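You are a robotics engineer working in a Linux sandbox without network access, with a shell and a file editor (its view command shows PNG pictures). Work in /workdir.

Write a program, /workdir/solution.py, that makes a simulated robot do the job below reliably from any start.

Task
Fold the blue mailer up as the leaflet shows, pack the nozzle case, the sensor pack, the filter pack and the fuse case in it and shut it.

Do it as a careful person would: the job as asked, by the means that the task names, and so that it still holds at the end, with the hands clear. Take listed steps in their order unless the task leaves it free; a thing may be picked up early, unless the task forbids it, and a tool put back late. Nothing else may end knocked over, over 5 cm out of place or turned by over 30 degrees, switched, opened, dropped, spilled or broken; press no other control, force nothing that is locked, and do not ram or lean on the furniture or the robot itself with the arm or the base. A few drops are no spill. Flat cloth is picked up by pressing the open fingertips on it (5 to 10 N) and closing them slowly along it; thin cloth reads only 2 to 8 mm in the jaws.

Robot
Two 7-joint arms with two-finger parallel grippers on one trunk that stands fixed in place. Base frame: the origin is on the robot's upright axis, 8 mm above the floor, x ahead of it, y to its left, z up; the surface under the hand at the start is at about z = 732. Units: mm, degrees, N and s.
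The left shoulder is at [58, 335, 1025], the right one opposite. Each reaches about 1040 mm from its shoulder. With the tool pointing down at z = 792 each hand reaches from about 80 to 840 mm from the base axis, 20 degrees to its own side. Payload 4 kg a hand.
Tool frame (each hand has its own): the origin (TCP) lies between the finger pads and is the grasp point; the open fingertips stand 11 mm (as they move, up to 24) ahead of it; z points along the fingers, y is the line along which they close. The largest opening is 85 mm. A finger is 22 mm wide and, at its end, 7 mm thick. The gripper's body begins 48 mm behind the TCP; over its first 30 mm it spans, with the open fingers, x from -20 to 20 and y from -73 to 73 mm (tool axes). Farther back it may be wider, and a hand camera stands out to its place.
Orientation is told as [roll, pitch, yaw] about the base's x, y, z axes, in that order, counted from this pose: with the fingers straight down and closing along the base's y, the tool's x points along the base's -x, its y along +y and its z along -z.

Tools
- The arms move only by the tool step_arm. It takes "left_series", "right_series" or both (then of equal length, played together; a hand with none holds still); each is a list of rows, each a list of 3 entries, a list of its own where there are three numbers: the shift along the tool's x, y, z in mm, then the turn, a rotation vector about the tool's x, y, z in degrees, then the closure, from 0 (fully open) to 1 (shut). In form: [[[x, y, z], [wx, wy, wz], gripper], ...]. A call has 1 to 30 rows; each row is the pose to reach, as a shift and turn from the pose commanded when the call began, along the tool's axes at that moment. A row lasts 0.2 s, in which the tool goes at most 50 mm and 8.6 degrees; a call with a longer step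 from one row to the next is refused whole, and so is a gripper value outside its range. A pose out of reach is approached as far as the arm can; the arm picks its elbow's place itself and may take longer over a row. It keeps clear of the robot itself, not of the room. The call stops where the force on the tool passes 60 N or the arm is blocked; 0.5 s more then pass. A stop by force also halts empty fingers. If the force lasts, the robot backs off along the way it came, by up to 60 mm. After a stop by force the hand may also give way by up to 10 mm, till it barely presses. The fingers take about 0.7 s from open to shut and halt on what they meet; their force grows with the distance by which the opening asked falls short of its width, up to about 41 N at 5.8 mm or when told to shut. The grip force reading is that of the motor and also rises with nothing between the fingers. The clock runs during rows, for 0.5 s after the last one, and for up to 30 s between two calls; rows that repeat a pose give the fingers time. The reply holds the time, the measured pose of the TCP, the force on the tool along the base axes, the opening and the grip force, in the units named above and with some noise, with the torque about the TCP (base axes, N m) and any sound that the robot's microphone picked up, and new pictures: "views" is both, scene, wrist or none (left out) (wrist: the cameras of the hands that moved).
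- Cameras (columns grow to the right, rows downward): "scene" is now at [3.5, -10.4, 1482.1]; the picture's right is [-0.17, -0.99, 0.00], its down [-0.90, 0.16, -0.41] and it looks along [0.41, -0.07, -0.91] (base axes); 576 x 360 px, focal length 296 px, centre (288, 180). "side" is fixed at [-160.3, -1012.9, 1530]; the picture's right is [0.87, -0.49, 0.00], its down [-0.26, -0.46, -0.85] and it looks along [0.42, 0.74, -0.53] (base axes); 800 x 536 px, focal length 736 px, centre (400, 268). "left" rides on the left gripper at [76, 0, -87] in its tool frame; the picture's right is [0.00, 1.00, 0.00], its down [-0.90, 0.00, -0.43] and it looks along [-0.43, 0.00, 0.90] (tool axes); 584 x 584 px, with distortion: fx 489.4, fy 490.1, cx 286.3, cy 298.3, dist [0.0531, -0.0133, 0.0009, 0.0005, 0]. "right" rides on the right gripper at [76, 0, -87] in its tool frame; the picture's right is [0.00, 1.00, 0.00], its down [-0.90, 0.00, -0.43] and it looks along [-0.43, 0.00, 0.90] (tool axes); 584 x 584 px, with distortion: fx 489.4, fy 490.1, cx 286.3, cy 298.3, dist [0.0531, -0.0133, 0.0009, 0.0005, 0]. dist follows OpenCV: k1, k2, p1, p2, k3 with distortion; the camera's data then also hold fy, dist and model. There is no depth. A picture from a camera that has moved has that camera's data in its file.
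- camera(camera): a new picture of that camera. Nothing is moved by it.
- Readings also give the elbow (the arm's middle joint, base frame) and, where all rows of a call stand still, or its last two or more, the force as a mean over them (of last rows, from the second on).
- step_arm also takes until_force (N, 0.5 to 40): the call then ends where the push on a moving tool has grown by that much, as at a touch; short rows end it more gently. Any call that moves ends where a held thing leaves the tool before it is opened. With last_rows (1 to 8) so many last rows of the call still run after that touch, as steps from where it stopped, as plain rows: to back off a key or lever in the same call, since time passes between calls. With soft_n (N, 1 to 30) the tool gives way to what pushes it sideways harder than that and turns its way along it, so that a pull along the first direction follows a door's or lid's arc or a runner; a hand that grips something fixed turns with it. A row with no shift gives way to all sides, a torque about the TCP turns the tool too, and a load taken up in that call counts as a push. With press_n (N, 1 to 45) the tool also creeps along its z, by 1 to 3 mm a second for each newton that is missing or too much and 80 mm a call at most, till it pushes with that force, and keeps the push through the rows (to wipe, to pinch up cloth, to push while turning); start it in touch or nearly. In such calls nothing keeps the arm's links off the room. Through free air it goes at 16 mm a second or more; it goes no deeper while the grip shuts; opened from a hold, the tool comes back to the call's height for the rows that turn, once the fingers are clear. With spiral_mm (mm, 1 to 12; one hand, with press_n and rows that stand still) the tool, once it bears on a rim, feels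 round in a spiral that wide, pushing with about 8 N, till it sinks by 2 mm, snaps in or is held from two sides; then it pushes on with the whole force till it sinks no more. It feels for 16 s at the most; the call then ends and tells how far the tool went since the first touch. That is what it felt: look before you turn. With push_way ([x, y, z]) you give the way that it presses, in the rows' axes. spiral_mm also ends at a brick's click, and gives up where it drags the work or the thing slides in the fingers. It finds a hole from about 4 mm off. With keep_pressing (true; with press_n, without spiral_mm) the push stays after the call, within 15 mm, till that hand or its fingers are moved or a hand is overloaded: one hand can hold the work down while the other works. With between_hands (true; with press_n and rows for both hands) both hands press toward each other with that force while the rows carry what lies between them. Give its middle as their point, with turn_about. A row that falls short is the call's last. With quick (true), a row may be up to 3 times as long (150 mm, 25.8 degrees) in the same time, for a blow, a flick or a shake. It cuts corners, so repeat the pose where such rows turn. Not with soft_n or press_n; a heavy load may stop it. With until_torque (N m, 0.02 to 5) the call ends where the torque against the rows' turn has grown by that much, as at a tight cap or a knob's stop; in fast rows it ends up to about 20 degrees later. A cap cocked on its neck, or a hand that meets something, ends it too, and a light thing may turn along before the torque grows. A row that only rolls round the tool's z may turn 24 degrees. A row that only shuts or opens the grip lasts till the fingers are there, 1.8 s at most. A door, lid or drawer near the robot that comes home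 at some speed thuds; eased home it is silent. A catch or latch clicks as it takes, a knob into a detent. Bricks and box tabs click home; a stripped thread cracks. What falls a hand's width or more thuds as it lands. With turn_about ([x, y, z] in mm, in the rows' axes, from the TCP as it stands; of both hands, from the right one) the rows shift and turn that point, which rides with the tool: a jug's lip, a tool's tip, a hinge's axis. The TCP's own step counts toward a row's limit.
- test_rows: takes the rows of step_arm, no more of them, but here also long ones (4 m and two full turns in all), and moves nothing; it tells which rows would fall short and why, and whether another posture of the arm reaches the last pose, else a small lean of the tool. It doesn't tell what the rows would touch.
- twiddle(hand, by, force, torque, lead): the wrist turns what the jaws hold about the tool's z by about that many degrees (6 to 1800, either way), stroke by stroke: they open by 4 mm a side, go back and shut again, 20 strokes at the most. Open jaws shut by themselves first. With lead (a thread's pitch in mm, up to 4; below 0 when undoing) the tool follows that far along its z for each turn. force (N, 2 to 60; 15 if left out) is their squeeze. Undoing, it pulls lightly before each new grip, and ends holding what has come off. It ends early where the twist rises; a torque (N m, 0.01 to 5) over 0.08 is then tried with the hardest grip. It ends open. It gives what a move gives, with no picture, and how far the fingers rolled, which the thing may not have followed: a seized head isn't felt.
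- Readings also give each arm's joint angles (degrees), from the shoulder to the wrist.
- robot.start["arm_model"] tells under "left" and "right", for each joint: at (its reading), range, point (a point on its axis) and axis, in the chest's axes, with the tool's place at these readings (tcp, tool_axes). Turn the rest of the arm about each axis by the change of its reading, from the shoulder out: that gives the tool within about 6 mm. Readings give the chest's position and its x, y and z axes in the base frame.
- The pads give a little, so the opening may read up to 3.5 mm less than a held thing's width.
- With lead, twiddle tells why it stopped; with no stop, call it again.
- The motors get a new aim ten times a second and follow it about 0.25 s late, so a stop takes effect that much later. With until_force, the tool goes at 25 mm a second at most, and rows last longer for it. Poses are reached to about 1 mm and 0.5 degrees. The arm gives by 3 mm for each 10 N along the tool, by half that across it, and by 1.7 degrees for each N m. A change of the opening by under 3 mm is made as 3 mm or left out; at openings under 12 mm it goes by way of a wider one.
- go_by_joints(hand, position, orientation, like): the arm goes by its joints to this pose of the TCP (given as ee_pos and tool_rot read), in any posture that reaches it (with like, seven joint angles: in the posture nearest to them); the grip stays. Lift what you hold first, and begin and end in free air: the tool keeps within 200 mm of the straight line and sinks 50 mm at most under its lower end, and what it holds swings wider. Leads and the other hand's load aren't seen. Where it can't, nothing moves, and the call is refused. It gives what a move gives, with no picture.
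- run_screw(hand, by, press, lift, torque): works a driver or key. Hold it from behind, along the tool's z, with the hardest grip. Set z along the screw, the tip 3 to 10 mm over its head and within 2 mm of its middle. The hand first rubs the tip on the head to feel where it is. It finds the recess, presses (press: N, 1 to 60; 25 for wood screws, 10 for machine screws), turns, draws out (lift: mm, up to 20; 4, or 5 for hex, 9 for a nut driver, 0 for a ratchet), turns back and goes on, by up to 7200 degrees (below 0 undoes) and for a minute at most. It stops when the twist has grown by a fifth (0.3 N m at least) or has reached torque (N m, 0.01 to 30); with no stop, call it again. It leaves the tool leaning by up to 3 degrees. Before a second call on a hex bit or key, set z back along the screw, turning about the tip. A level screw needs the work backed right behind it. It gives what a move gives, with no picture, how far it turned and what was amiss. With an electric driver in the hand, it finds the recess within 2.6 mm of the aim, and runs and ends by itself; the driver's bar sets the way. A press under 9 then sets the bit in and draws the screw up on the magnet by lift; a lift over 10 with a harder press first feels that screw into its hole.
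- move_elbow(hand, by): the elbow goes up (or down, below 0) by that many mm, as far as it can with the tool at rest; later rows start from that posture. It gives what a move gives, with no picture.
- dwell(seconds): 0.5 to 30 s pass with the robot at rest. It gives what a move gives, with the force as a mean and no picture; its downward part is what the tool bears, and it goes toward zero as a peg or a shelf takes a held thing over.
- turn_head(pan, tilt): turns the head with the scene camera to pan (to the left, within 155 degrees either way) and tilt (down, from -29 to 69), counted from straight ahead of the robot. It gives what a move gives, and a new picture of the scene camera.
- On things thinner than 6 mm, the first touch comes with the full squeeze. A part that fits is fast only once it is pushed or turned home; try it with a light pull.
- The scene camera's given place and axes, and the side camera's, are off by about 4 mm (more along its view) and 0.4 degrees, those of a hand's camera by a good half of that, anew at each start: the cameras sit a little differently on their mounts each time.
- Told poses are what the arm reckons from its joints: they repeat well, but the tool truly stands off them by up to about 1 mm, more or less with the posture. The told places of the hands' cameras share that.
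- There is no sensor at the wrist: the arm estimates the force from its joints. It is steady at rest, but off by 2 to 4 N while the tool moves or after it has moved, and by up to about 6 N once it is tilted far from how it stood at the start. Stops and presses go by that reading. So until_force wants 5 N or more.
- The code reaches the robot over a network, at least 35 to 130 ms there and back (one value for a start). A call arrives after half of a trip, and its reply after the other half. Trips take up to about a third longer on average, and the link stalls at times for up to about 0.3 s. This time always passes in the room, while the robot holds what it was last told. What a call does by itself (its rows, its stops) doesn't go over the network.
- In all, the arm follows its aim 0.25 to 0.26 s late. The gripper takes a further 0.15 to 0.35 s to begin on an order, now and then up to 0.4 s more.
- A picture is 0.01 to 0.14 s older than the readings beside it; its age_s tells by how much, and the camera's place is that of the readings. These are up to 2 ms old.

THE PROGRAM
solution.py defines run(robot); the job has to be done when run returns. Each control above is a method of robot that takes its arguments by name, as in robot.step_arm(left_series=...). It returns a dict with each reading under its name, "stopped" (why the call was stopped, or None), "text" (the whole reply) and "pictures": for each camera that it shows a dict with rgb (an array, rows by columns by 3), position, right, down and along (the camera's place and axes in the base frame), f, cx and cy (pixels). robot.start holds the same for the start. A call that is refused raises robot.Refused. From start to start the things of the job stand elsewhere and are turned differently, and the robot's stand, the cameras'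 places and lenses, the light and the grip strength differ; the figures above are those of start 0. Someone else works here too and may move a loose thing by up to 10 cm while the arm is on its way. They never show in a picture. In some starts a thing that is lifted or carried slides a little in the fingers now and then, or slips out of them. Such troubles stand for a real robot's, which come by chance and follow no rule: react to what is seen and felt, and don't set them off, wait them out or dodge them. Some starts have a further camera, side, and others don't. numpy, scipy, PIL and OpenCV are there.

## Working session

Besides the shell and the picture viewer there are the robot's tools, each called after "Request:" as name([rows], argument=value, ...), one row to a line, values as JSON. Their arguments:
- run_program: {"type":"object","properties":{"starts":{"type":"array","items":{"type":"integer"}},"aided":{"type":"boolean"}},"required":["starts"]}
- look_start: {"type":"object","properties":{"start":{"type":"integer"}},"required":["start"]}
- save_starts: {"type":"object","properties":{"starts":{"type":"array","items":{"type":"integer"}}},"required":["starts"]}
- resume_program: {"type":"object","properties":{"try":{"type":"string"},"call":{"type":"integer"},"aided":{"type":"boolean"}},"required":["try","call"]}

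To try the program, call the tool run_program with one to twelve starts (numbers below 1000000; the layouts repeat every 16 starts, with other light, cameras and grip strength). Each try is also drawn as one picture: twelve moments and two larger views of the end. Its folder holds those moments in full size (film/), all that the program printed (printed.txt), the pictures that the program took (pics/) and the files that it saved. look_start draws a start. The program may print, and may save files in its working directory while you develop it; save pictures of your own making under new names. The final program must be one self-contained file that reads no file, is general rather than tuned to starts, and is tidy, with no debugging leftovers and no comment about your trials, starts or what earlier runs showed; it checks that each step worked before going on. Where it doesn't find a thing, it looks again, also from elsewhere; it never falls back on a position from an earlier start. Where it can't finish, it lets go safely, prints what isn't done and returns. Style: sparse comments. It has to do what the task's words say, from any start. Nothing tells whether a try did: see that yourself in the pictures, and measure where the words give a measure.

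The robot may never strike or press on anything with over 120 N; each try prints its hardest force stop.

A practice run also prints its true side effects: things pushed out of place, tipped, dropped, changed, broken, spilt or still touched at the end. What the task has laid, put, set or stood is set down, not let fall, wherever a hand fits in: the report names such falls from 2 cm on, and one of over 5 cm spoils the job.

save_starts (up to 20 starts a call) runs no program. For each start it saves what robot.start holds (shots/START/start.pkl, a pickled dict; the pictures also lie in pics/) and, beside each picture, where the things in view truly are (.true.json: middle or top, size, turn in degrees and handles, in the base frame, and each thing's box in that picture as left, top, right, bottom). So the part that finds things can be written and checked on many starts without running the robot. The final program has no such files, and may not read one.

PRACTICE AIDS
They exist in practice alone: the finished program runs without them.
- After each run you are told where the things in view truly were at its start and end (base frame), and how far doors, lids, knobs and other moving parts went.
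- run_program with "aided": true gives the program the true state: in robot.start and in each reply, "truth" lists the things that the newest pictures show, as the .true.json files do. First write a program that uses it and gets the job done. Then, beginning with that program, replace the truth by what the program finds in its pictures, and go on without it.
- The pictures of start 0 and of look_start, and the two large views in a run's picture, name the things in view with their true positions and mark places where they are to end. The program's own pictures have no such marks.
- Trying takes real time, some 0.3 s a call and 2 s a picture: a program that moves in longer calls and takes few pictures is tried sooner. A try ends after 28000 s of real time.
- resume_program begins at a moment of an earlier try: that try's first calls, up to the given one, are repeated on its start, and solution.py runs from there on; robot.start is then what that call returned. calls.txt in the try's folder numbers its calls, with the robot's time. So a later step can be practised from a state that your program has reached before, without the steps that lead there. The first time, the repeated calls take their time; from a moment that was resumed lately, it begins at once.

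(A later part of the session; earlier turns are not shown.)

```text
truly, parts that move: blue mailer right inner wall turns from 90 (shut) to 0 (open) degrees: 0 at the start, 0 to 100.7 on the way, 86.3 at the end; blue mailer right wall top turns from 90 (shut) to 0 (open) degrees: 0 at the start, 0 to 99 on the way, 93 at the end; blue mailer right outer wall turns from 90 (shut) to 0 (open) degrees: -0 at the start, -0 to 90.5 on the way, 89.5 at the end; blue mailer right back ear turns from 90 (shut) to 0 (open) degrees: 0 at the start, -42 to 160.2 on the way, 89.5 at the end; blue mailer right front ear turns from 90 (shut) to 0 (open) degrees: -0 at the start, -18.1 to 162.5 on the way, 89.5 at the end; blue mailer left front ear turns from 90 (shut) to 0 (open) degrees: -0 at the start, -18.1 to 159.3 on the way, 89.5 at the end; blue mailer left wall top turns from 90 (shut) to 0 (open) degrees: 0 at the start, 0 to 98.9 on the way, 91.2 at the end; blue mailer left inner wall turns from 90 (shut) to 0 (open) degrees: 0 at the start, 0 to 101.9 on the way, 88.1 at the end
The mailer is folded, packed and shut.

start 127: the program ran to its end; ended at 693 s after 450 calls; force stops 0; side effects: none; picture: runs/095_start127/film.png
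truly, at the start (base frame, mm): blue mailer middle [530.0, -27.0, 744.0], turned -130.0 degrees; nozzle case middle [427.0, 334.0, 750.0], turned -32.0 degrees; blue mailer inside top [533.0, -30.0, 745.0], turned -130.0 degrees; sensor pack middle [428.0, 240.0, 751.0], turned -134.0 degrees; filter pack middle [462.0, -331.0, 750.0], turned 120.0 degrees; fuse case middle [665.0, -325.0, 750.0], turned -69.0 degrees; blue mailer left front ear middle [544.0, 118.0, 744.0], turned to -0.0 degrees (shut 90.0, open 0.0); blue mailer left wall top middle [633.0, 94.0, 744.0], turned to 0.0 degrees (shut 90.0, open 0.0); blue mailer left outer wall middle [612.0, 70.0, 744.0], turned to -0.0 degrees (shut 90.0, open 0.0); blue mailer left inner wall middle [653.0, 118.0, 744.0], turned to 0.0 degrees (shut 90.0, open 0.0); blue mailer front wall middle [465.0, 28.0, 744.0], turned to 0.0 degrees (shut 90.0, open 0.0); blue mailer right back ear middle [516.0, -172.0, 744.0], turned to 0.0 degrees (shut 90.0, open 0.0); blue mailer right inner wall middle [406.0, -172.0, 744.0], turned to 0.0 degrees (shut 90.0, open 0.0); blue mailer right lid wing middle [589.0, -219.0, 744.0], turned to 0.0 degrees (shut 90.0, open 0.0); blue mailer right wall top middle [427.0, -148.0, 744.0], turned to 0.0 degrees (shut 90.0, open 0.0); blue mailer right outer wall middle [447.0, -124.0, 744.0], turned to -0.0 degrees (shut 90.0, open 0.0)
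truly, at the end (base frame, mm): blue mailer middle [467.0, -4.0, 744.0], turned -88.0 degrees; nozzle case middle [466.0, 54.0, 753.0], turned -177.0 degrees; blue mailer inside top [471.0, -4.0, 745.0], turned -88.0 degrees; sensor pack middle [470.0, -66.0, 754.0], turned -180.0 degrees; filter pack middle [494.0, -7.0, 753.0], turned -88.0 degrees; fuse case middle [451.0, -9.0, 753.0], turned 92.0 degrees; blue mailer right wall top middle [471.0, -99.0, 800.0], turned to 93.0 degrees (shut 90.0, open 0.0); blue mailer left wall top middle [464.0, 91.0, 801.0], turned to 91.7 degrees (shut 90.0, open 0.0); blue mailer right lid wing middle [471.0, -89.0, 777.0], turned to 95.6 degrees (shut 90.0, open 0.0); blue mailer right outer wall middle [471.0, -103.0, 772.0], turned to 89.5 degrees (shut 90.0, open 0.0); blue mailer left lid wing middle [465.0, 81.0, 777.0], turned to 94.5 degrees (shut 90.0, open 0.0); blue mailer right inner wall middle [470.0, -96.0, 772.0], turned to 86.3 degrees (shut 90.0, open 0.0); blue mailer left outer wall middle [464.0, 94.0, 772.0], turned to 89.5 degrees (shut 90.0, open 0.0); blue mailer right front ear middle [439.0, -100.0, 771.0], turned to 89.5 degrees (shut 90.0, open 0.0); blue mailer left inner wall middle [464.0, 87.0, 772.0], turned to 87.6 degrees (shut 90.0, open 0.0); blue mailer left front ear middle [432.0, 90.0, 771.0], turned to 89.5 degrees (shut 90.0, open 0.0)
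truly, parts that move: blue mailer left front ear turns from 90 (shut) to 0 (open) degrees: -0 at the start, -18.6 to 159.3 on the way, 89.5 at the end; blue mailer left wall top turns from 90 (shut) to 0 (open) degrees: 0 at the start, 0 to 98.4 on the way, 91.7 at the end; blue mailer left outer wall turns from 90 (shut) to 0 (open) degrees: -0 at the start, -0 to 90.4 on the way, 89.5 at the end; blue mailer left inner wall turns from 90 (shut) to 0 (open) degrees: 0 at the start, 0 to 100.9 on the way, 87.6 at the end; blue mailer front wall turns from 90 (shut) to 0 (open) degrees: 0 at the start, 0 to 143.1 on the way, 89.4 at the end; blue mailer right back ear turns from 90 (shut) to 0 (open) degrees: 0 at the start, -49.6 to 159.6 on the way, 89.5 at the end; blue mailer right inner wall turns from 90 (shut) to 0 (open) degrees: 0 at the start, 0 to 110.2 on the way, 86.3 at the end; blue mailer right lid wing turns from 90 (shut) to 0 (open) degrees: 0 at the start, 0 to 168.4 on the way, 95.6 at the end
The mailer is folded, packed and shut.

start 128: the program ran to its end; ended at 767 s after 486 calls; force stops 0; side effects: none; picture: runs/095_start128/film.png
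truly, at the start (base frame, mm): blue mailer middle [467.0, 47.0, 733.0], turned 112.0 degrees; nozzle case middle [592.0, 216.0, 740.0], turned -11.0 degrees; blue mailer inside top [463.0, 45.0, 735.0], turned 112.0 degrees; sensor pack middle [393.0, 386.0, 740.0], turned 128.0 degrees; filter pack middle [273.0, -236.0, 740.0], turned 61.0 degrees; fuse case middle [281.0, -355.0, 740.0], turned 57.0 degrees; blue mailer left inner wall middle [540.0, -129.0, 733.0], turned to 0.0 degrees (shut 90.0, open 0.0); blue mailer left wall top middle [528.0, -100.0, 733.0], turned to 0.0 degrees (shut 90.0, open 0.0); blue mailer left outer wall middle [515.0, -70.0, 733.0], turned to -0.0 degrees (shut 90.0, open 0.0); blue mailer left back ear middle [435.0, -96.0, 733.0], turned to 0.0 degrees (shut 90.0, open 0.0); blue mailer right front ear middle [499.0, 190.0, 733.0], turned to -0.0 degrees (shut 90.0, open 0.0); blue mailer right outer wall middle [418.0, 164.0, 733.0], turned to -0.0 degrees (shut 90.0, open 0.0); blue mailer right wall top middle [406.0, 194.0, 733.0], turned to 0.0 degrees (shut 90.0, open 0.0); blue mailer right inner wall middle [394.0, 223.0, 733.0], turned to 0.0 degrees (shut 90.0, open 0.0); blue mailer left lid wing middle [352.0, -117.0, 733.0], turned to 0.0 degrees (shut 90.0, open 0.0); blue mailer left front ear middle [590.0, -32.0, 733.0], turned to -0.0 degrees (shut 90.0, open 0.0)
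truly, at the end (base frame, mm): blue mailer middle [434.0, -4.0, 733.0], turned -91.0 degrees; nozzle case middle [437.0, 53.0, 743.0], turned -180.0 degrees; blue mailer inside top [438.0, -4.0, 735.0], turned -91.0 degrees; sensor pack middle [437.0, -67.0, 743.0], turned -3.0 degrees; filter pack middle [459.0, -10.0, 743.0], turned -91.0 degrees; fuse case middle [416.0, -9.0, 743.0], turned -91.0 degrees; blue mailer left wall top middle [435.0, 91.0, 790.0], turned to 91.6 degrees (shut 90.0, open 0.0); blue mailer right wall top middle [433.0, -99.0, 790.0], turned to 93.1 degrees (shut 90.0, open 0.0); blue mailer left lid wing middle [436.0, 82.0, 767.0], turned to 93.1 degrees (shut 90.0, open 0.0); blue mailer right lid wing middle [434.0, -90.0, 767.0], turned to 94.0 degrees (shut 90.0, open 0.0); blue mailer left outer wall middle [435.0, 94.0, 762.0], turned to 89.5 degrees (shut 90.0, open 0.0); blue mailer right outer wall middle [433.0, -103.0, 762.0], turned to 89.5 degrees (shut 90.0, open 0.0); blue mailer left inner wall middle [435.0, 87.0, 762.0], turned to 87.6 degrees (shut 90.0, open 0.0); blue mailer left front ear middle [403.0, 91.0, 761.0], turned to 89.5 degrees (shut 90.0, open 0.0); blue mailer right inner wall middle [433.0, -96.0, 762.0], turned to 86.2 degrees (shut 90.0, open 0.0); blue mailer right front ear middle [401.0, -99.0, 761.0], turned to 89.5 degrees (shut 90.0, open 0.0)
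truly, parts that move: blue mailer left inner wall turns from 90 (shut) to 0 (open) degrees: 0 at the start, 0 to 103.2 on the way, 87.6 at the end; blue mailer left wall top turns from 90 (shut) to 0 (open) degrees: 0 at the start, 0 to 98.5 on the way, 91.6 at the end; blue mailer left outer wall turns from 90 (shut) to 0 (open) degrees: -0 at the start, -0 to 90.5 on the way, 89.5 at the end; blue mailer left back ear turns from 90 (shut) to 0 (open) degrees: 0 at the start, -58.3 to 159.8 on the way, 89.5 at the end; blue mailer right front ear turns from 90 (shut) to 0 (open) degrees: -0 at the start, -21 to 162.7 on the way, 89.5 at the end; blue mailer right outer wall turns from 90 (shut) to 0 (open) degrees: -0 at the start, -0 to 90.4 on the way, 89.5 at the end; blue mailer right wall top turns from 90 (shut) to 0 (open) degrees: 0 at the start, 0 to 99.1 on the way, 93.1 at the end; blue mailer right inner wall turns from 90 (shut) to 0 (open) degrees: 0 at the start, 0 to 103.3 on the way, 86.2 at the end
The mailer is folded, packed and shut.

start 129: the program ran to its end; ended at 718 s after 479 calls; force stops 0; side effects: none; picture: runs/095_start129/film.png
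truly, at the start (base frame, mm): blue mailer middle [376.0, -106.0, 743.0], turned -56.0 degrees; nozzle case middle [346.0, 289.0, 749.0], turned -134.0 degrees; blue mailer inside top [380.0, -104.0, 744.0], turned -56.0 degrees; sensor pack middle [596.0, 182.0, 750.0], turned -180.0 degrees; filter pack middle [285.0, -460.0, 749.0], turned 57.0 degrees; fuse case middle [288.0, -335.0, 749.0], turned 86.0 degrees; blue mailer left lid wing middle [457.0, 78.0, 743.0], turned to 0.0 degrees (shut 90.0, open 0.0); blue mailer tuck flap middle [582.0, 33.0, 743.0], turned to -0.0 degrees (shut 90.0, open 0.0); blue mailer lid middle [516.0, -12.0, 743.0], turned to -0.0 degrees (shut 90.0, open 0.0); blue mailer left back ear middle [379.0, 40.0, 743.0], turned to 0.0 degrees (shut 90.0, open 0.0); blue mailer back wall middle [447.0, -58.0, 743.0], turned to -0.0 degrees (shut 90.0, open 0.0); blue mailer right lid wing middle [577.0, -101.0, 743.0], turned to 0.0 degrees (shut 90.0, open 0.0); blue mailer left outer wall middle [305.0, -1.0, 743.0], turned to -0.0 degrees (shut 90.0, open 0.0); blue mailer right inner wall middle [483.0, -264.0, 743.0], turned to 0.0 degrees (shut 90.0, open 0.0); blue mailer left wall top middle [288.0, 26.0, 743.0], turned to 0.0 degrees (shut 90.0, open 0.0); blue mailer left inner wall middle [270.0, 52.0, 743.0], turned to 0.0 degrees (shut 90.0, open 0.0)
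truly, at the end (base frame, mm): blue mailer middle [432.0, -2.0, 743.0], turned -92.0 degrees; nozzle case middle [437.0, 56.0, 752.0], turned 179.0 degrees; blue mailer inside top [436.0, -2.0, 744.0], turned -92.0 degrees; sensor pack middle [433.0, -63.0, 753.0], turned -4.0 degrees; filter pack middle [458.0, -7.0, 752.0], turned -92.0 degrees; fuse case middle [415.0, -4.0, 752.0], turned -92.0 degrees; blue mailer right wall top middle [430.0, -97.0, 800.0], turned to 92.7 degrees (shut 90.0, open 0.0); blue mailer left wall top middle [435.0, 93.0, 800.0], turned to 91.1 degrees (shut 90.0, open 0.0); blue mailer right lid wing middle [430.0, -86.0, 777.0], turned to 97.1 degrees (shut 90.0, open 0.0); blue mailer left lid wing middle [435.0, 84.0, 777.0], turned to 94.2 degrees (shut 90.0, open 0.0); blue mailer right outer wall middle [430.0, -100.0, 772.0], turned to 89.5 degrees (shut 90.0, open 0.0); blue mailer left outer wall middle [435.0, 97.0, 772.0], turned to 89.5 degrees (shut 90.0, open 0.0); blue mailer right inner wall middle [430.0, -93.0, 771.0], turned to 86.6 degrees (shut 90.0, open 0.0); blue mailer left inner wall middle [435.0, 90.0, 772.0], turned to 88.2 degrees (shut 90.0, open 0.0); blue mailer left front ear middle [403.0, 94.0, 770.0], turned to 89.5 degrees (shut 90.0, open 0.0); blue mailer right front ear middle [398.0, -96.0, 770.0], turned to 89.5 degrees (shut 90.0, open 0.0)
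truly, parts that move: blue mailer left lid wing turns from 90 (shut) to 0 (open) degrees: 0 at the start, 0 to 165.9 on the way, 94.2 at the end; blue mailer tuck flap turns from 90 (shut) to 0 (open) degrees: -0 at the start, -0 to 95 on the way, 88.1 at the end; blue mailer lid turns from 90 (shut) to 0 (open) degrees: -0 at the start, -68.6 to 91.4 on the way, 91.4 at the end; blue mailer left back ear turns from 90 (shut) to 0 (open) degrees: 0 at the start, -66.1 to 161.1 on the way, 89.5 at the end; blue mailer back wall turns from 90 (shut) to 0 (open) degrees: -0 at the start, -0 to 157.4 on the way, 91 at the end; blue mailer right lid wing turns from 90 (shut) to 0 (open) degrees: 0 at the start, 0 to 171.6 on the way, 97.1 at the end; blue mailer left outer wall turns from 90 (shut) to 0 (open) degrees: -0 at the start, -0 to 90.5 on the way, 89.5 at the end; blue mailer right inner wall turns from 90 (shut) to 0 (open) degrees: 0 at the start, 0 to 109.7 on the way, 86.6 at the end
The mailer is folded, packed and shut.

start 130: the program ran to its end; ended at 762 s after 477 calls; force stops 0; side effects: none; picture: runs/095_start130/film.png
truly, at the start (base frame, mm): blue mailer middle [360.0, 19.0, 739.0], turned -87.0 degrees; nozzle case middle [252.0, 238.0, 746.0], turned 107.0 degrees; blue mailer inside top [364.0, 19.0, 741.0], turned -87.0 degrees; sensor pack middle [412.0, 265.0, 746.0], turned -176.0 degrees; filter pack middle [374.0, -448.0, 746.0], turned 138.0 degrees; fuse case middle [668.0, -231.0, 746.0], turned -166.0 degrees; blue mailer left lid wing middle [523.0, 136.0, 739.0], turned to 0.0 degrees (shut 90.0, open 0.0); blue mailer left back ear middle [437.0, 143.0, 739.0], turned to 0.0 degrees (shut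 90.0, open 0.0); blue mailer right back ear middle [450.0, -96.0, 739.0], turned to 0.0 degrees (shut 90.0, open 0.0); blue mailer lid middle [528.0, 29.0, 739.0], turned to -0.0 degrees (shut 90.0, open 0.0); blue mailer right lid wing middle [535.0, -79.0, 739.0], turned to 0.0 degrees (shut 90.0, open 0.0); blue mailer right inner wall middle [371.0, -171.0, 739.0], turned to 0.0 degrees (shut 90.0, open 0.0); blue mailer right wall top middle [369.0, -140.0, 739.0], turned to 0.0 degrees (shut 90.0, open 0.0); blue mailer tuck flap middle [608.0, 33.0, 739.0], turned to -0.0 degrees (shut 90.0, open 0.0); blue mailer back wall middle [445.0, 24.0, 739.0], turned to -0.0 degrees (shut 90.0, open 0.0); blue mailer right outer wall middle [367.0, -108.0, 739.0], turned to -0.0 degrees (shut 90.0, open 0.0)
truly, at the end (base frame, mm): blue mailer middle [446.0, -1.0, 739.0], turned -89.0 degrees; nozzle case middle [447.0, 57.0, 749.0], turned 2.0 degrees; blue mailer inside top [450.0, -1.0, 741.0], turned -89.0 degrees; sensor pack middle [450.0, -63.0, 749.0], turned -1.0 degrees; filter pack middle [471.0, -5.0, 749.0], turned -89.0 degrees; fuse case middle [427.0, -6.0, 749.0], turned -89.0 degrees; blue mailer right wall top middle [447.0, -96.0, 796.0], turned to 92.8 degrees (shut 90.0, open 0.0); blue mailer left wall top middle [445.0, 94.0, 796.0], turned to 93.0 degrees (shut 90.0, open 0.0); blue mailer right lid wing middle [447.0, -87.0, 773.0], turned to 92.1 degrees (shut 90.0, open 0.0); blue mailer right outer wall middle [447.0, -99.0, 768.0], turned to 89.5 degrees (shut 90.0, open 0.0); blue mailer left lid wing middle [445.0, 85.0, 773.0], turned to 94.1 degrees (shut 90.0, open 0.0); blue mailer left outer wall middle [445.0, 98.0, 768.0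], turned to 89.5 degrees (shut 90.0, open 0.0); blue mailer right inner wall middle [447.0, -92.0, 768.0], turned to 86.5 degrees (shut 90.0, open 0.0); blue mailer right front ear middle [415.0, -96.0, 767.0], turned to 89.5 degrees (shut 90.0, open 0.0); blue mailer left inner wall middle [445.0, 91.0, 768.0], turned to 86.3 degrees (shut 90.0, open 0.0); blue mailer left front ear middle [413.0, 94.0, 767.0], turned to 89.5 degrees (shut 90.0, open 0.0)
truly, parts that move: blue mailer left lid wing turns from 90 (shut) to 0 (open) degrees: 0 at the start, 0 to 164.3 on the way, 94.1 at the end; blue mailer left back ear turns from 90 (shut) to 0 (open) degrees: 0 at the start, -63.2 to 158.9 on the way, 89.5 at the end; blue mailer right back ear turns from 90 (shut) to 0 (open) degrees: 0 at the start, -63.2 to 159.2 on the way, 89.5 at the end; blue mailer lid turns from 90 (shut) to 0 (open) degrees: -0 at the start, -67.6 to 91.5 on the way, 91.5 at the end; blue mailer right lid wing turns from 90 (shut) to 0 (open) degrees: 0 at the start, 0 to 161.7 on the way, 92.1 at the end; blue mailer right inner wall turns from 90 (shut) to 0 (open) degrees: 0 at the start, 0 to 102.5 on the way, 86.5 at the end; blue mailer right wall top turns from 90 (shut) to 0 (open) degrees: 0 at the start, 0 to 99.1 on the way, 92.8 at the end; blue mailer tuck flap turns from 90 (shut) to 0 (open) degrees: -0 at the start, -0 to 95.2 on the way, 88 at the end
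The mailer is folded, packed and shut.

start 131: the program ran to its end; ended at 706 s after 470 calls; force stops 0; side effects: none; picture: runs/095_start131/film.png
truly, at the start (base frame, mm): blue mailer middle [442.0, 14.0, 738.0], turned -126.0 degrees; nozzle case middle [497.0, 453.0, 744.0], turned 24.0 degrees; blue mailer inside top [445.0, 11.0, 739.0], turned -126.0 degrees; sensor pack middle [363.0, 446.0, 745.0], turned 120.0 degrees; filter pack middle [439.0, -247.0, 744.0], turned 44.0 degrees; fuse case middle [536.0, -302.0, 744.0], turned -31.0 degrees; blue mailer right lid wing middle [517.0, -173.0, 738.0], turned to 0.0 degrees (shut 90.0, open 0.0); blue mailer right back ear middle [441.0, -132.0, 738.0], turned to 0.0 degrees (shut 90.0, open 0.0); blue mailer lid middle [579.0, -84.0, 738.0], turned to -0.0 degrees (shut 90.0, open 0.0); blue mailer tuck flap middle [644.0, -131.0, 738.0], turned to -0.0 degrees (shut 90.0, open 0.0); blue mailer back wall middle [511.0, -36.0, 738.0], turned to -0.0 degrees (shut 90.0, open 0.0); blue mailer right outer wall middle [368.0, -90.0, 738.0], turned to -0.0 degrees (shut 90.0, open 0.0); blue mailer right wall top middle [350.0, -116.0, 738.0], turned to 0.0 degrees (shut 90.0, open 0.0); blue mailer right inner wall middle [331.0, -141.0, 738.0], turned to 0.0 degrees (shut 90.0, open 0.0); blue mailer left front ear middle [444.0, 160.0, 738.0], turned to -0.0 degrees (shut 90.0, open 0.0); blue mailer left inner wall middle [553.0, 168.0, 738.0], turned to 0.0 degrees (shut 90.0, open 0.0)
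truly, at the end (base frame, mm): blue mailer middle [441.0, -1.0, 738.0], turned -89.0 degrees; blue mailer inside top [445.0, -1.0, 739.0], turned -89.0 degrees; sensor pack middle [444.0, -62.0, 748.0], turned 0.0 degrees; filter pack middle [466.0, -3.0, 747.0], turned 91.0 degrees; fuse case middle [424.0, -3.0, 747.0], turned 91.0 degrees; blue mailer right wall top middle [442.0, -96.0, 795.0], turned to 93.0 degrees (shut 90.0, open 0.0); blue mailer left wall top middle [440.0, 94.0, 795.0], turned to 91.9 degrees (shut 90.0, open 0.0); blue mailer right lid wing middle [443.0, -86.0, 772.0], turned to 93.9 degrees (shut 90.0, open 0.0); blue mailer right outer wall middle [442.0, -99.0, 766.0], turned to 89.5 degrees (shut 90.0, open 0.0); blue mailer left lid wing middle [441.0, 85.0, 772.0], turned to 93.7 degrees (shut 90.0, open 0.0); blue mailer left outer wall middle [440.0, 98.0, 766.0], turned to 89.5 degrees (shut 90.0, open 0.0); blue mailer right inner wall middle [442.0, -92.0, 766.0], turned to 86.2 degrees (shut 90.0, open 0.0); blue mailer right front ear middle [410.0, -96.0, 765.0], turned to 89.5 degrees (shut 90.0, open 0.0); blue mailer left inner wall middle [440.0, 91.0, 766.0], turned to 87.4 degrees (shut 90.0, open 0.0); blue mailer left front ear middle [408.0, 94.0, 765.0], turned to 89.5 degrees (shut 90.0, open 0.0); blue mailer right back ear middle [473.0, -96.0, 764.0], turned to 89.5 degrees (shut 90.0, open 0.0)
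truly, parts that move: blue mailer right lid wing turns from 90 (shut) to 0 (open) degrees: 0 at the start, 0 to 164.3 on the way, 93.9 at the end; blue mailer right back ear turns from 90 (shut) to 0 (open) degrees: 0 at the start, -74.6 to 158.7 on the way, 89.5 at the end; blue mailer lid turns from 90 (shut) to 0 (open) degrees: -0 at the start, -68.7 to 91.5 on the way, 91.5 at the end; blue mailer tuck flap turns from 90 (shut) to 0 (open) degrees: -0 at the start, -0 to 95.8 on the way, 88 at the end; blue mailer back wall turns from 90 (shut) to 0 (open) degrees: -0 at the start, -0 to 157.7 on the way, 90.9 at the end; blue mailer right outer wall turns from 90 (shut) to 0 (open) degrees: -0 at the start, -0 to 90.4 on the way, 89.5 at the end; blue mailer right wall top turns from 90 (shut) to 0 (open) degrees: 0 at the start, 0 to 98.7 on the way, 93 at the end; blue mailer right inner wall turns from 90 (shut) to 0 (open) degrees: 0 at the start, 0 to 103 on the way, 86.2 at the end
The mailer is folded, packed and shut.

start 132: the program ran to its end; ended at 808 s after 600 calls; force stops 0; side effects: none; picture: runs/095_start132/film.png
truly, at the start (base frame, mm): blue mailer middle [511.0, 222.0, 735.0], turned -174.0 degrees; nozzle case middle [335.0, 392.0, 742.0], turned 86.0 degrees; blue mailer inside top [512.0, 218.0, 737.0], turned -174.0 degrees; sensor pack middle [400.0, 384.0, 742.0], turned -79.0 degrees; filter pack middle [336.0, 89.0, 742.0], turned -86.0 degrees; fuse case middle [372.0, -98.0, 742.0], turned 74.0 degrees; blue mailer right lid wing middle [423.0, 41.0, 735.0], turned to 0.0 degrees (shut 90.0, open 0.0); blue mailer right back ear middle [402.0, 125.0, 735.0], turned to 0.0 degrees (shut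 90.0, open 0.0); blue mailer front wall middle [502.0, 306.0, 735.0], turned to 0.0 degrees (shut 90.0, open 0.0); blue mailer lid middle [530.0, 54.0, 735.0], turned to -0.0 degrees (shut 90.0, open 0.0); blue mailer left front ear middle [621.0, 318.0, 735.0], turned to -0.0 degrees (shut 90.0, open 0.0); blue mailer right wall top middle [353.0, 204.0, 735.0], turned to 0.0 degrees (shut 90.0, open 0.0); blue mailer right outer wall middle [385.0, 208.0, 735.0], turned to -0.0 degrees (shut 90.0, open 0.0); blue mailer right inner wall middle [322.0, 201.0, 735.0], turned to 0.0 degrees (shut 90.0, open 0.0); blue mailer tuck flap middle [539.0, -25.0, 735.0], turned to -0.0 degrees (shut 90.0, open 0.0); blue mailer back wall middle [521.0, 137.0, 735.0], turned to -0.0 degrees (shut 90.0, open 0.0)
truly, at the end (base frame, mm): blue mailer middle [511.0, 222.0, 735.0], turned -174.0 degrees; nozzle case middle [335.0, 392.0, 742.0], turned 86.0 degrees; blue mailer inside top [512.0, 218.0, 737.0], turned -174.0 degrees; sensor pack middle [400.0, 384.0, 742.0], turned -79.0 degrees; filter pack middle [336.0, 89.0, 742.0], turned -86.0 degrees; fuse case middle [372.0, -98.0, 742.0], turned 74.0 degrees; blue mailer tuck flap middle [539.0, -25.0, 735.0], turned to 0.0 degrees (shut 90.0, open 0.0); blue mailer front wall middle [502.0, 306.0, 735.0], turned to 0.0 degrees (shut 90.0, open 0.0); blue mailer lid middle [530.0, 54.0, 735.0], turned to 0.0 degrees (shut 90.0, open 0.0); blue mailer right lid wing middle [423.0, 42.0, 735.0], turned to 0.0 degrees (shut 90.0, open 0.0); blue mailer right front ear middle [383.0, 292.0, 735.0], turned to 0.0 degrees (shut 90.0, open 0.0); blue mailer left front ear middle [621.0, 318.0, 735.0], turned to 0.0 degrees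 (shut 90.0, open 0.0); blue mailer right outer wall middle [385.0, 208.0, 735.0], turned to 0.0 degrees (shut 90.0, open 0.0); blue mailer left outer wall middle [638.0, 236.0, 735.0], turned to 0.0 degrees (shut 90.0, open 0.0); blue mailer back wall middle [521.0, 137.0, 735.0], turned to -0.0 degrees (shut 90.0, open 0.0); blue mailer left lid wing middle [637.0, 65.0, 735.0], turned to 0.0 degrees (shut 90.0, open 0.0)
truly, parts that move: blue mailer right lid wing turns from 90 (shut) to 0 (open) degrees: 0 at the start, 0 to 0 on the way, 0 at the end; blue mailer right back ear turns from 90 (shut) to 0 (open) degrees: 0 at the start, 0 to 0 on the way, 0 at the end; blue mailer front wall turns from 90 (shut) to 0 (open) degrees: 0 at the start, 0 to 0 on the way, 0 at the end; blue mailer lid turns from 90 (shut) to 0 (open) degrees: -0 at the start, -0 to -0 on the way, 0 at the end; blue mailer left front ear turns from 90 (shut) to 0 (open) degrees: -0 at the start, -0 to -0 on the way, 0 at the end; blue mailer right wall top turns from 90 (shut) to 0 (open) degrees: 0 at the start, 0 to 0 on the way, -0 at the end; blue mailer right outer wall turns from 90 (shut) to 0 (open) degrees: -0 at the start, -0 to -0 on the way, 0 at the end; blue mailer right inner wall turns from 90 (shut) to 0 (open) degrees: 0 at the start, 0 to 0 on the way, -0 at the end
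Setback: the sensor pack is nowhere to be seen
Setback: the nozzle case is nowhere to be seen
Setback: the nozzle case is nowhere to be seen
Setback: the sensor pack is nowhere to be seen
Setback: the nozzle case is nowhere to be seen
Setback: the nozzle case is nowhere to be seen
Setback: the sensor pack is nowhere to be seen
Setback: the nozzle case is nowhere to be seen
Not done: find the mailer and the packs, raise the front wall, raise the back wall, turn the left ears in, turn the right ears in, lock the left side, lock the right side, bend the left wing, bend the right wing, bend the flap, pack the nozzle case, pack the sensor pack, pack the filter pack, pack the fuse case, shut the lid

start 133: the program ran to its end; ended at 739 s after 478 calls; force stops 0; side effects: none; picture: runs/095_start133/film.png
truly, at the start (base frame, mm): blue mailer middle [493.0, -25.0, 734.0], turned -164.0 degrees; nozzle case middle [458.0, 253.0, 741.0], turned -128.0 degrees; blue mailer inside top [494.0, -29.0, 736.0], turned -164.0 degrees; sensor pack middle [649.0, 223.0, 741.0], turned -52.0 degrees; filter pack middle [301.0, -286.0, 741.0], turned 159.0 degrees; fuse case middle [507.0, -384.0, 741.0], turned -22.0 degrees; blue mailer right lid wing middle [434.0, -217.0, 734.0], turned to 0.0 degrees (shut 90.0, open 0.0); blue mailer tuck flap middle [560.0, -264.0, 734.0], turned to -0.0 degrees (shut 90.0, open 0.0); blue mailer lid middle [538.0, -187.0, 734.0], turned to -0.0 degrees (shut 90.0, open 0.0); blue mailer right back ear middle [400.0, -138.0, 734.0], turned to 0.0 degrees (shut 90.0, open 0.0); blue mailer back wall middle [516.0, -107.0, 734.0], turned to -0.0 degrees (shut 90.0, open 0.0); blue mailer front wall middle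 [470.0, 57.0, 734.0], turned to 0.0 degrees (shut 90.0, open 0.0); blue mailer left lid wing middle [642.0, -159.0, 734.0], turned to 0.0 degrees (shut 90.0, open 0.0); blue mailer right front ear middle [355.0, 23.0, 734.0], turned to -0.0 degrees (shut 90.0, open 0.0); blue mailer left front ear middle [586.0, 88.0, 734.0], turned to -0.0 degrees (shut 90.0, open 0.0); blue mailer right outer wall middle [370.0, -59.0, 734.0], turned to -0.0 degrees (shut 90.0, open 0.0)
truly, at the end (base frame, mm): blue mailer middle [438.0, 6.0, 734.0], turned -91.0 degrees; nozzle case middle [441.0, 65.0, 744.0], turned 179.0 degrees; blue mailer inside top [442.0, 6.0, 736.0], turned -91.0 degrees; sensor pack middle [439.0, -56.0, 744.0], turned 179.0 degrees; filter pack middle [463.0, 3.0, 744.0], turned -91.0 degrees; fuse case middle [421.0, 4.0, 744.0], turned 90.0 degrees; blue mailer left wall top middle [439.0, 101.0, 791.0], turned to 92.0 degrees (shut 90.0, open 0.0); blue mailer right wall top middle [437.0, -89.0, 791.0], turned to 92.9 degrees (shut 90.0, open 0.0); blue mailer left lid wing middle [439.0, 93.0, 768.0], turned to 91.2 degrees (shut 90.0, open 0.0); blue mailer right lid wing middle [437.0, -79.0, 768.0], turned to 96.3 degrees (shut 90.0, open 0.0); blue mailer left outer wall middle [439.0, 105.0, 763.0], turned to 89.5 degrees (shut 90.0, open 0.0); blue mailer right outer wall middle [437.0, -92.0, 763.0], turned to 89.5 degrees (shut 90.0, open 0.0); blue mailer left inner wall middle [439.0, 97.0, 763.0], turned to 87.3 degrees (shut 90.0, open 0.0); blue mailer right inner wall middle [437.0, -85.0, 763.0], turned to 86.3 degrees (shut 90.0, open 0.0); blue mailer left front ear middle [407.0, 102.0, 762.0], turned to 89.5 degrees (shut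 90.0, open 0.0); blue mailer right front ear middle [405.0, -89.0, 762.0], turned to 89.5 degrees (shut 90.0, open 0.0)
truly, parts that move: blue mailer right lid wing turns from 90 (shut) to 0 (open) degrees: 0 at the start, 0 to 166.6 on the way, 96.3 at the end; blue mailer tuck flap turns from 90 (shut) to 0 (open) degrees: -0 at the start, -0 to 96.2 on the way, 88 at the end; blue mailer lid turns from 90 (shut) to 0 (open) degrees: -0 at the start, -69.5 to 91.5 on the way, 91.5 at the end; blue mailer right back ear turns from 90 (shut) to 0 (open) degrees: 0 at the start, -81.7 to 155.6 on the way, 89.5 at the end; blue mailer back wall turns from 90 (shut) to 0 (open) degrees: -0 at the start, -0 to 158 on the way, 90.9 at the end; blue mailer front wall turns from 90 (shut) to 0 (open) degrees: 0 at the start, 0 to 142.7 on the way, 89.3 at the end; blue mailer left lid wing turns from 90 (shut) to 0 (open) degrees: 0 at the start, 0 to 160.4 on the way, 91.2 at the end; blue mailer right front ear turns from 90 (shut) to 0 (open) degrees: -0 at the start, -17.7 to 164.6 on the way, 89.5 at the end
The mailer is folded, packed and shut.

start 134: the program ran to its end; ended at 796 s after 515 calls; force stops 0; side effects: none; picture: runs/095_start134/film.png
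truly, at the start (base frame, mm): blue mailer middle [467.0, -77.0, 749.0], turned -80.0 degrees; nozzle case middle [408.0, 214.0, 755.0], turned 73.0 degrees; blue mailer inside top [471.0, -76.0, 750.0], turned -80.0 degrees; sensor pack middle [508.0, 181.0, 756.0], turned 95.0 degrees; filter pack middle [337.0, -460.0, 755.0], turned -88.0 degrees; fuse case middle [543.0, -375.0, 755.0], turned -143.0 degrees; blue mailer right inner wall middle [501.0, -264.0, 749.0], turned to 0.0 degrees (shut 90.0, open 0.0); blue mailer right wall top middle [495.0, -233.0, 749.0], turned to 0.0 degrees (shut 90.0, open 0.0); blue mailer right outer wall middle [490.0, -202.0, 749.0], turned to -0.0 degrees (shut 90.0, open 0.0); blue mailer right front ear middle [406.0, -209.0, 749.0], turned to -0.0 degrees (shut 90.0, open 0.0); blue mailer left wall top middle [440.0, 80.0, 749.0], turned to 0.0 degrees (shut 90.0, open 0.0); blue mailer left inner wall middle [434.0, 111.0, 749.0], turned to 0.0 degrees (shut 90.0, open 0.0); blue mailer left outer wall middle [445.0, 48.0, 749.0], turned to -0.0 degrees (shut 90.0, open 0.0); blue mailer left back ear middle [529.0, 56.0, 749.0], turned to 0.0 degrees (shut 90.0, open 0.0); blue mailer right back ear middle [571.0, -180.0, 749.0], turned to 0.0 degrees (shut 90.0, open 0.0); blue mailer left front ear middle [364.0, 27.0, 749.0], turned to -0.0 degrees (shut 90.0, open 0.0)
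truly, at the end (base frame, mm): blue mailer middle [443.0, 0.0, 749.0], turned -91.0 degrees; nozzle case middle [447.0, 59.0, 758.0], turned 0.0 degrees; blue mailer inside top [447.0, 0.0, 750.0], turned -91.0 degrees; sensor pack middle [444.0, -61.0, 759.0], turned -2.0 degrees; filter pack middle [467.0, -3.0, 758.0], turned 89.0 degrees; fuse case middle [425.0, -3.0, 758.0], turned -91.0 degrees; blue mailer right wall top middle [442.0, -95.0, 806.0], turned to 93.6 degrees (shut 90.0, open 0.0); blue mailer left wall top middle [444.0, 95.0, 806.0], turned to 91.6 degrees (shut 90.0, open 0.0); blue mailer right lid wing middle [442.0, -84.0, 783.0], turned to 97.1 degrees (shut 90.0, open 0.0); blue mailer left lid wing middle [444.0, 85.0, 783.0], turned to 97.1 degrees (shut 90.0, open 0.0); blue mailer right outer wall middle [442.0, -98.0, 778.0], turned to 89.5 degrees (shut 90.0, open 0.0); blue mailer left outer wall middle [444.0, 99.0, 778.0], turned to 89.5 degrees (shut 90.0, open 0.0); blue mailer left inner wall middle [444.0, 92.0, 778.0], turned to 87.7 degrees (shut 90.0, open 0.0); blue mailer right inner wall middle [442.0, -91.0, 777.0], turned to 85.7 degrees (shut 90.0, open 0.0); blue mailer left front ear middle [412.0, 96.0, 776.0], turned to 89.5 degrees (shut 90.0, open 0.0); blue mailer right front ear middle [410.0, -94.0, 776.0], turned to 89.5 degrees (shut 90.0, open 0.0)
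truly, parts that move: blue mailer right inner wall turns from 90 (shut) to 0 (open) degrees: 0 at the start, 0 to 102.8 on the way, 85.7 at the end; blue mailer right wall top turns from 90 (shut) to 0 (open) degrees: 0 at the start, 0 to 99.2 on the way, 93.6 at the end; blue mailer right outer wall turns from 90 (shut) to 0 (open) degrees: -0 at the start, -0 to 90.4 on the way, 89.5 at the end; blue mailer right front ear turns from 90 (shut) to 0 (open) degrees: -0 at the start, -23.5 to 162.2 on the way, 89.5 at the end; blue mailer left wall top turns from 90 (shut) to 0 (open) degrees: 0 at the start, 0 to 98.2 on the way, 91.6 at the end; blue mailer left inner wall turns from 90 (shut) to 0 (open) degrees: 0 at the start, 0 to 103.6 on the way, 87.7 at the end; blue mailer left outer wall turns from 90 (shut) to 0 (open) degrees: -0 at the start, -0 to 90.5 on the way, 89.5 at the end; blue mailer left back ear turns from 90 (shut) to 0 (open) degrees: 0 at the start, -38.9 to 160.9 on the way, 89.5 at the end
Setback: stopped in row 6 (left hand): the held thing left the tool; the commanded pose is now the measured one
The mailer is folded, packed and shut.

start 135: the program ran to its end; ended at 710 s after 472 calls; force stops 0; side effects: none; picture: runs/095_start135/film.png
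truly, at the start (base frame, mm): blue mailer middle [430.0, -36.0, 740.0], turned -120.0 degrees; nozzle case middle [390.0, 212.0, 746.0], turned 78.0 degrees; blue mailer inside top [434.0, -38.0, 741.0], turned -120.0 degrees; sensor pack middle [555.0, 188.0, 747.0], turned -166.0 degrees; filter pack middle [361.0, -426.0, 746.0], turned 179.0 degrees; fuse case middle [363.0, -313.0, 746.0], turned -44.0 degrees; blue mailer right lid wing middle [523.0, -214.0, 740.0], turned to 0.0 degrees (shut 90.0, open 0.0); blue mailer right back ear middle [443.0, -182.0, 740.0], turned to 0.0 degrees (shut 90.0, open 0.0); blue mailer left front ear middle [418.0, 110.0, 740.0], turned to -0.0 degrees (shut 90.0, open 0.0); blue mailer left wall top middle [510.0, 101.0, 740.0], turned to 0.0 degrees (shut 90.0, open 0.0); blue mailer tuck flap middle [645.0, -161.0, 740.0], turned to -0.0 degrees (shut 90.0, open 0.0); blue mailer left inner wall middle [526.0, 128.0, 740.0], turned to 0.0 degrees (shut 90.0, open 0.0); blue mailer left outer wall middle [494.0, 74.0, 740.0], turned to -0.0 degrees (shut 90.0, open 0.0); blue mailer lid middle [576.0, -121.0, 740.0], turned to -0.0 degrees (shut 90.0, open 0.0); blue mailer right inner wall middle [335.0, -200.0, 740.0], turned to 0.0 degrees (shut 90.0, open 0.0); blue mailer right wall top middle [351.0, -173.0, 740.0], turned to 0.0 degrees (shut 90.0, open 0.0)
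truly, at the end (base frame, mm): blue mailer middle [443.0, -2.0, 740.0], turned -91.0 degrees; nozzle case middle [448.0, 57.0, 749.0], turned 1.0 degrees; blue mailer inside top [447.0, -2.0, 741.0], turned -91.0 degrees; sensor pack middle [446.0, -63.0, 750.0], turned -2.0 degrees; filter pack middle [468.0, -5.0, 749.0], turned -91.0 degrees; fuse case middle [426.0, -5.0, 749.0], turned 89.0 degrees; blue mailer left wall top middle [444.0, 94.0, 797.0], turned to 91.4 degrees (shut 90.0, open 0.0); blue mailer right wall top middle [441.0, -97.0, 796.0], turned to 92.7 degrees (shut 90.0, open 0.0); blue mailer left lid wing middle [444.0, 84.0, 773.0], turned to 93.8 degrees (shut 90.0, open 0.0); blue mailer right lid wing middle [442.0, -86.0, 773.0], turned to 95.7 degrees (shut 90.0, open 0.0); blue mailer left outer wall middle [444.0, 97.0, 768.0], turned to 89.5 degrees (shut 90.0, open 0.0); blue mailer right outer wall middle [441.0, -100.0, 768.0], turned to 89.5 degrees (shut 90.0, open 0.0); blue mailer left inner wall middle [444.0, 90.0, 768.0], turned to 87.8 degrees (shut 90.0, open 0.0); blue mailer right inner wall middle [441.0, -93.0, 768.0], turned to 86.6 degrees (shut 90.0, open 0.0); blue mailer left front ear middle [412.0, 94.0, 767.0], turned to 89.5 degrees (shut 90.0, open 0.0); blue mailer right front ear middle [409.0, -96.0, 767.0], turned to 89.5 degrees (shut 90.0, open 0.0)
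truly, parts that move: blue mailer right lid wing turns from 90 (shut) to 0 (open) degrees: 0 at the start, 0 to 168.7 on the way, 95.7 at the end; blue mailer right back ear turns from 90 (shut) to 0 (open) degrees: 0 at the start, -56.1 to 158 on the way, 89.5 at the end; blue mailer left front ear turns from 90 (shut) to 0 (open) degrees: -0 at the start, -24.4 to 159.5 on the way, 89.5 at the end; blue mailer left wall top turns from 90 (shut) to 0 (open) degrees: 0 at the start, 0 to 98.9 on the way, 91.4 at the end; blue mailer tuck flap turns from 90 (shut) to 0 (open) degrees: -0 at the start, -0 to 95.9 on the way, 88 at the end; blue mailer left inner wall turns from 90 (shut) to 0 (open) degrees: 0 at the start, 0 to 110.1 on the way, 87.8 at the end; blue mailer left outer wall turns from 90 (shut) to 0 (open) degrees: -0 at the start, -0 to 90.5 on the way, 89.5 at the end; blue mailer lid turns from 90 (shut) to 0 (open) degrees: -0 at the start, -65.1 to 91.5 on the way, 91.5 at the end
The mailer is folded, packed and shut.
```

```bash
cd /workdir; ls runs/095_start132/ runs/095_start132/pics | head -70; head -80 runs/095_start132/calls.txt | cut -c1-150
```

```text
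runs/095_start132/:
calls.txt
film
film.png
pics
printed.txt
solution.py

runs/095_start132/pics:
000_left.json
000_left.png
000_right.json
000_right.png
000_scene.json
000_scene.png
000_side.json
000_side.png
005_scene.json
005_scene.png
006_scene.json
006_scene.png
010_left.json
010_left.png
011_right.json
011_right.png
015_left.json
015_left.png
016_right.json
016_right.png
020_left.json
020_left.png
021_right.json
021_right.png
023_scene.json
023_scene.png
028_scene.json
028_scene.png
030_scene.json
030_scene.png
035_scene.json
035_scene.png
037_scene.json
037_scene.png
038_left.json
038_left.png
039_right.json
039_right.png
041_scene.json
041_scene.png
042_left.json
042_left.png
043_right.json
043_right.png
045_left.json
045_left.png
047_left.json
047_left.png
050_left.json
050_left.png
052_left.json
052_left.png
054_left.json
054_left.png
057_left.json
057_left.png
061_right.json
061_right.png
063_right.json
063_right.png
066_right.json
1 8.4 s go_by_joints
2 14.9 s go_by_joints
3 16.1 s turn_head
4 16.1 s camera
5 21.7 s step_arm
6 22.7 s dwell
7 22.8 s camera
8 22.9 s camera
9 28.1 s step_arm
10 29.1 s dwell
11 29.1 s camera
12 29.2 s camera
13 32.4 s step_arm
14 33.4 s dwell
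15 33.4 s camera
16 33.5 s camera
17 36.0 s step_arm
18 36.0 s camera
19 36.8 s step_arm
20 37.7 s step_arm
21 38.5 s step_arm
22 39.4 s step_arm
23 39.4 s camera
24 41.4 s step_arm
25 41.5 s camera
26 42.4 s step_arm
27 43.3 s step_arm
28 44.1 s step_arm
29 45.0 s step_arm
30 45.0 s camera
31 47.7 s step_arm
32 47.7 s camera
33 47.8 s camera
34 47.9 s camera
35 49.0 s step_arm
36 49.0 s camera
37 49.1 s camera
38 49.2 s camera
39 50.1 s step_arm
40 50.1 s camera
41 51.6 s step_arm
42 51.7 s camera
43 57.5 s step_arm
44 57.5 s camera
45 59.4 s step_arm
46 59.4 s camera
47 60.8 s step_arm
48 60.9 s camera
49 63.0 s step_arm
50 63.0 s camera
51 68.6 s step_arm
52 69.3 s step_arm
53 69.3 s camera
54 71.6 s step_arm
55 71.7 s camera
56 77.4 s step_arm
57 77.4 s camera
58 79.1 s step_arm
59 79.1 s camera
60 80.5 s step_arm
61 80.5 s camera
62 82.6 s step_arm
63 82.6 s camera
64 87.9 s step_arm
65 88.0 s camera
66 88.9 s step_arm
67 88.9 s camera
68 89.0 s camera
69 89.1 s camera
70 90.0 s step_arm
71 90.0 s camera
72 91.5 s step_arm
73 91.5 s camera
74 97.3 s step_arm
75 97.4 s camera
76 99.4 s step_arm
77 99.5 s camera
78 101.3 s step_arm
79 101.3 s camera
80 103.3 s step_arm
```

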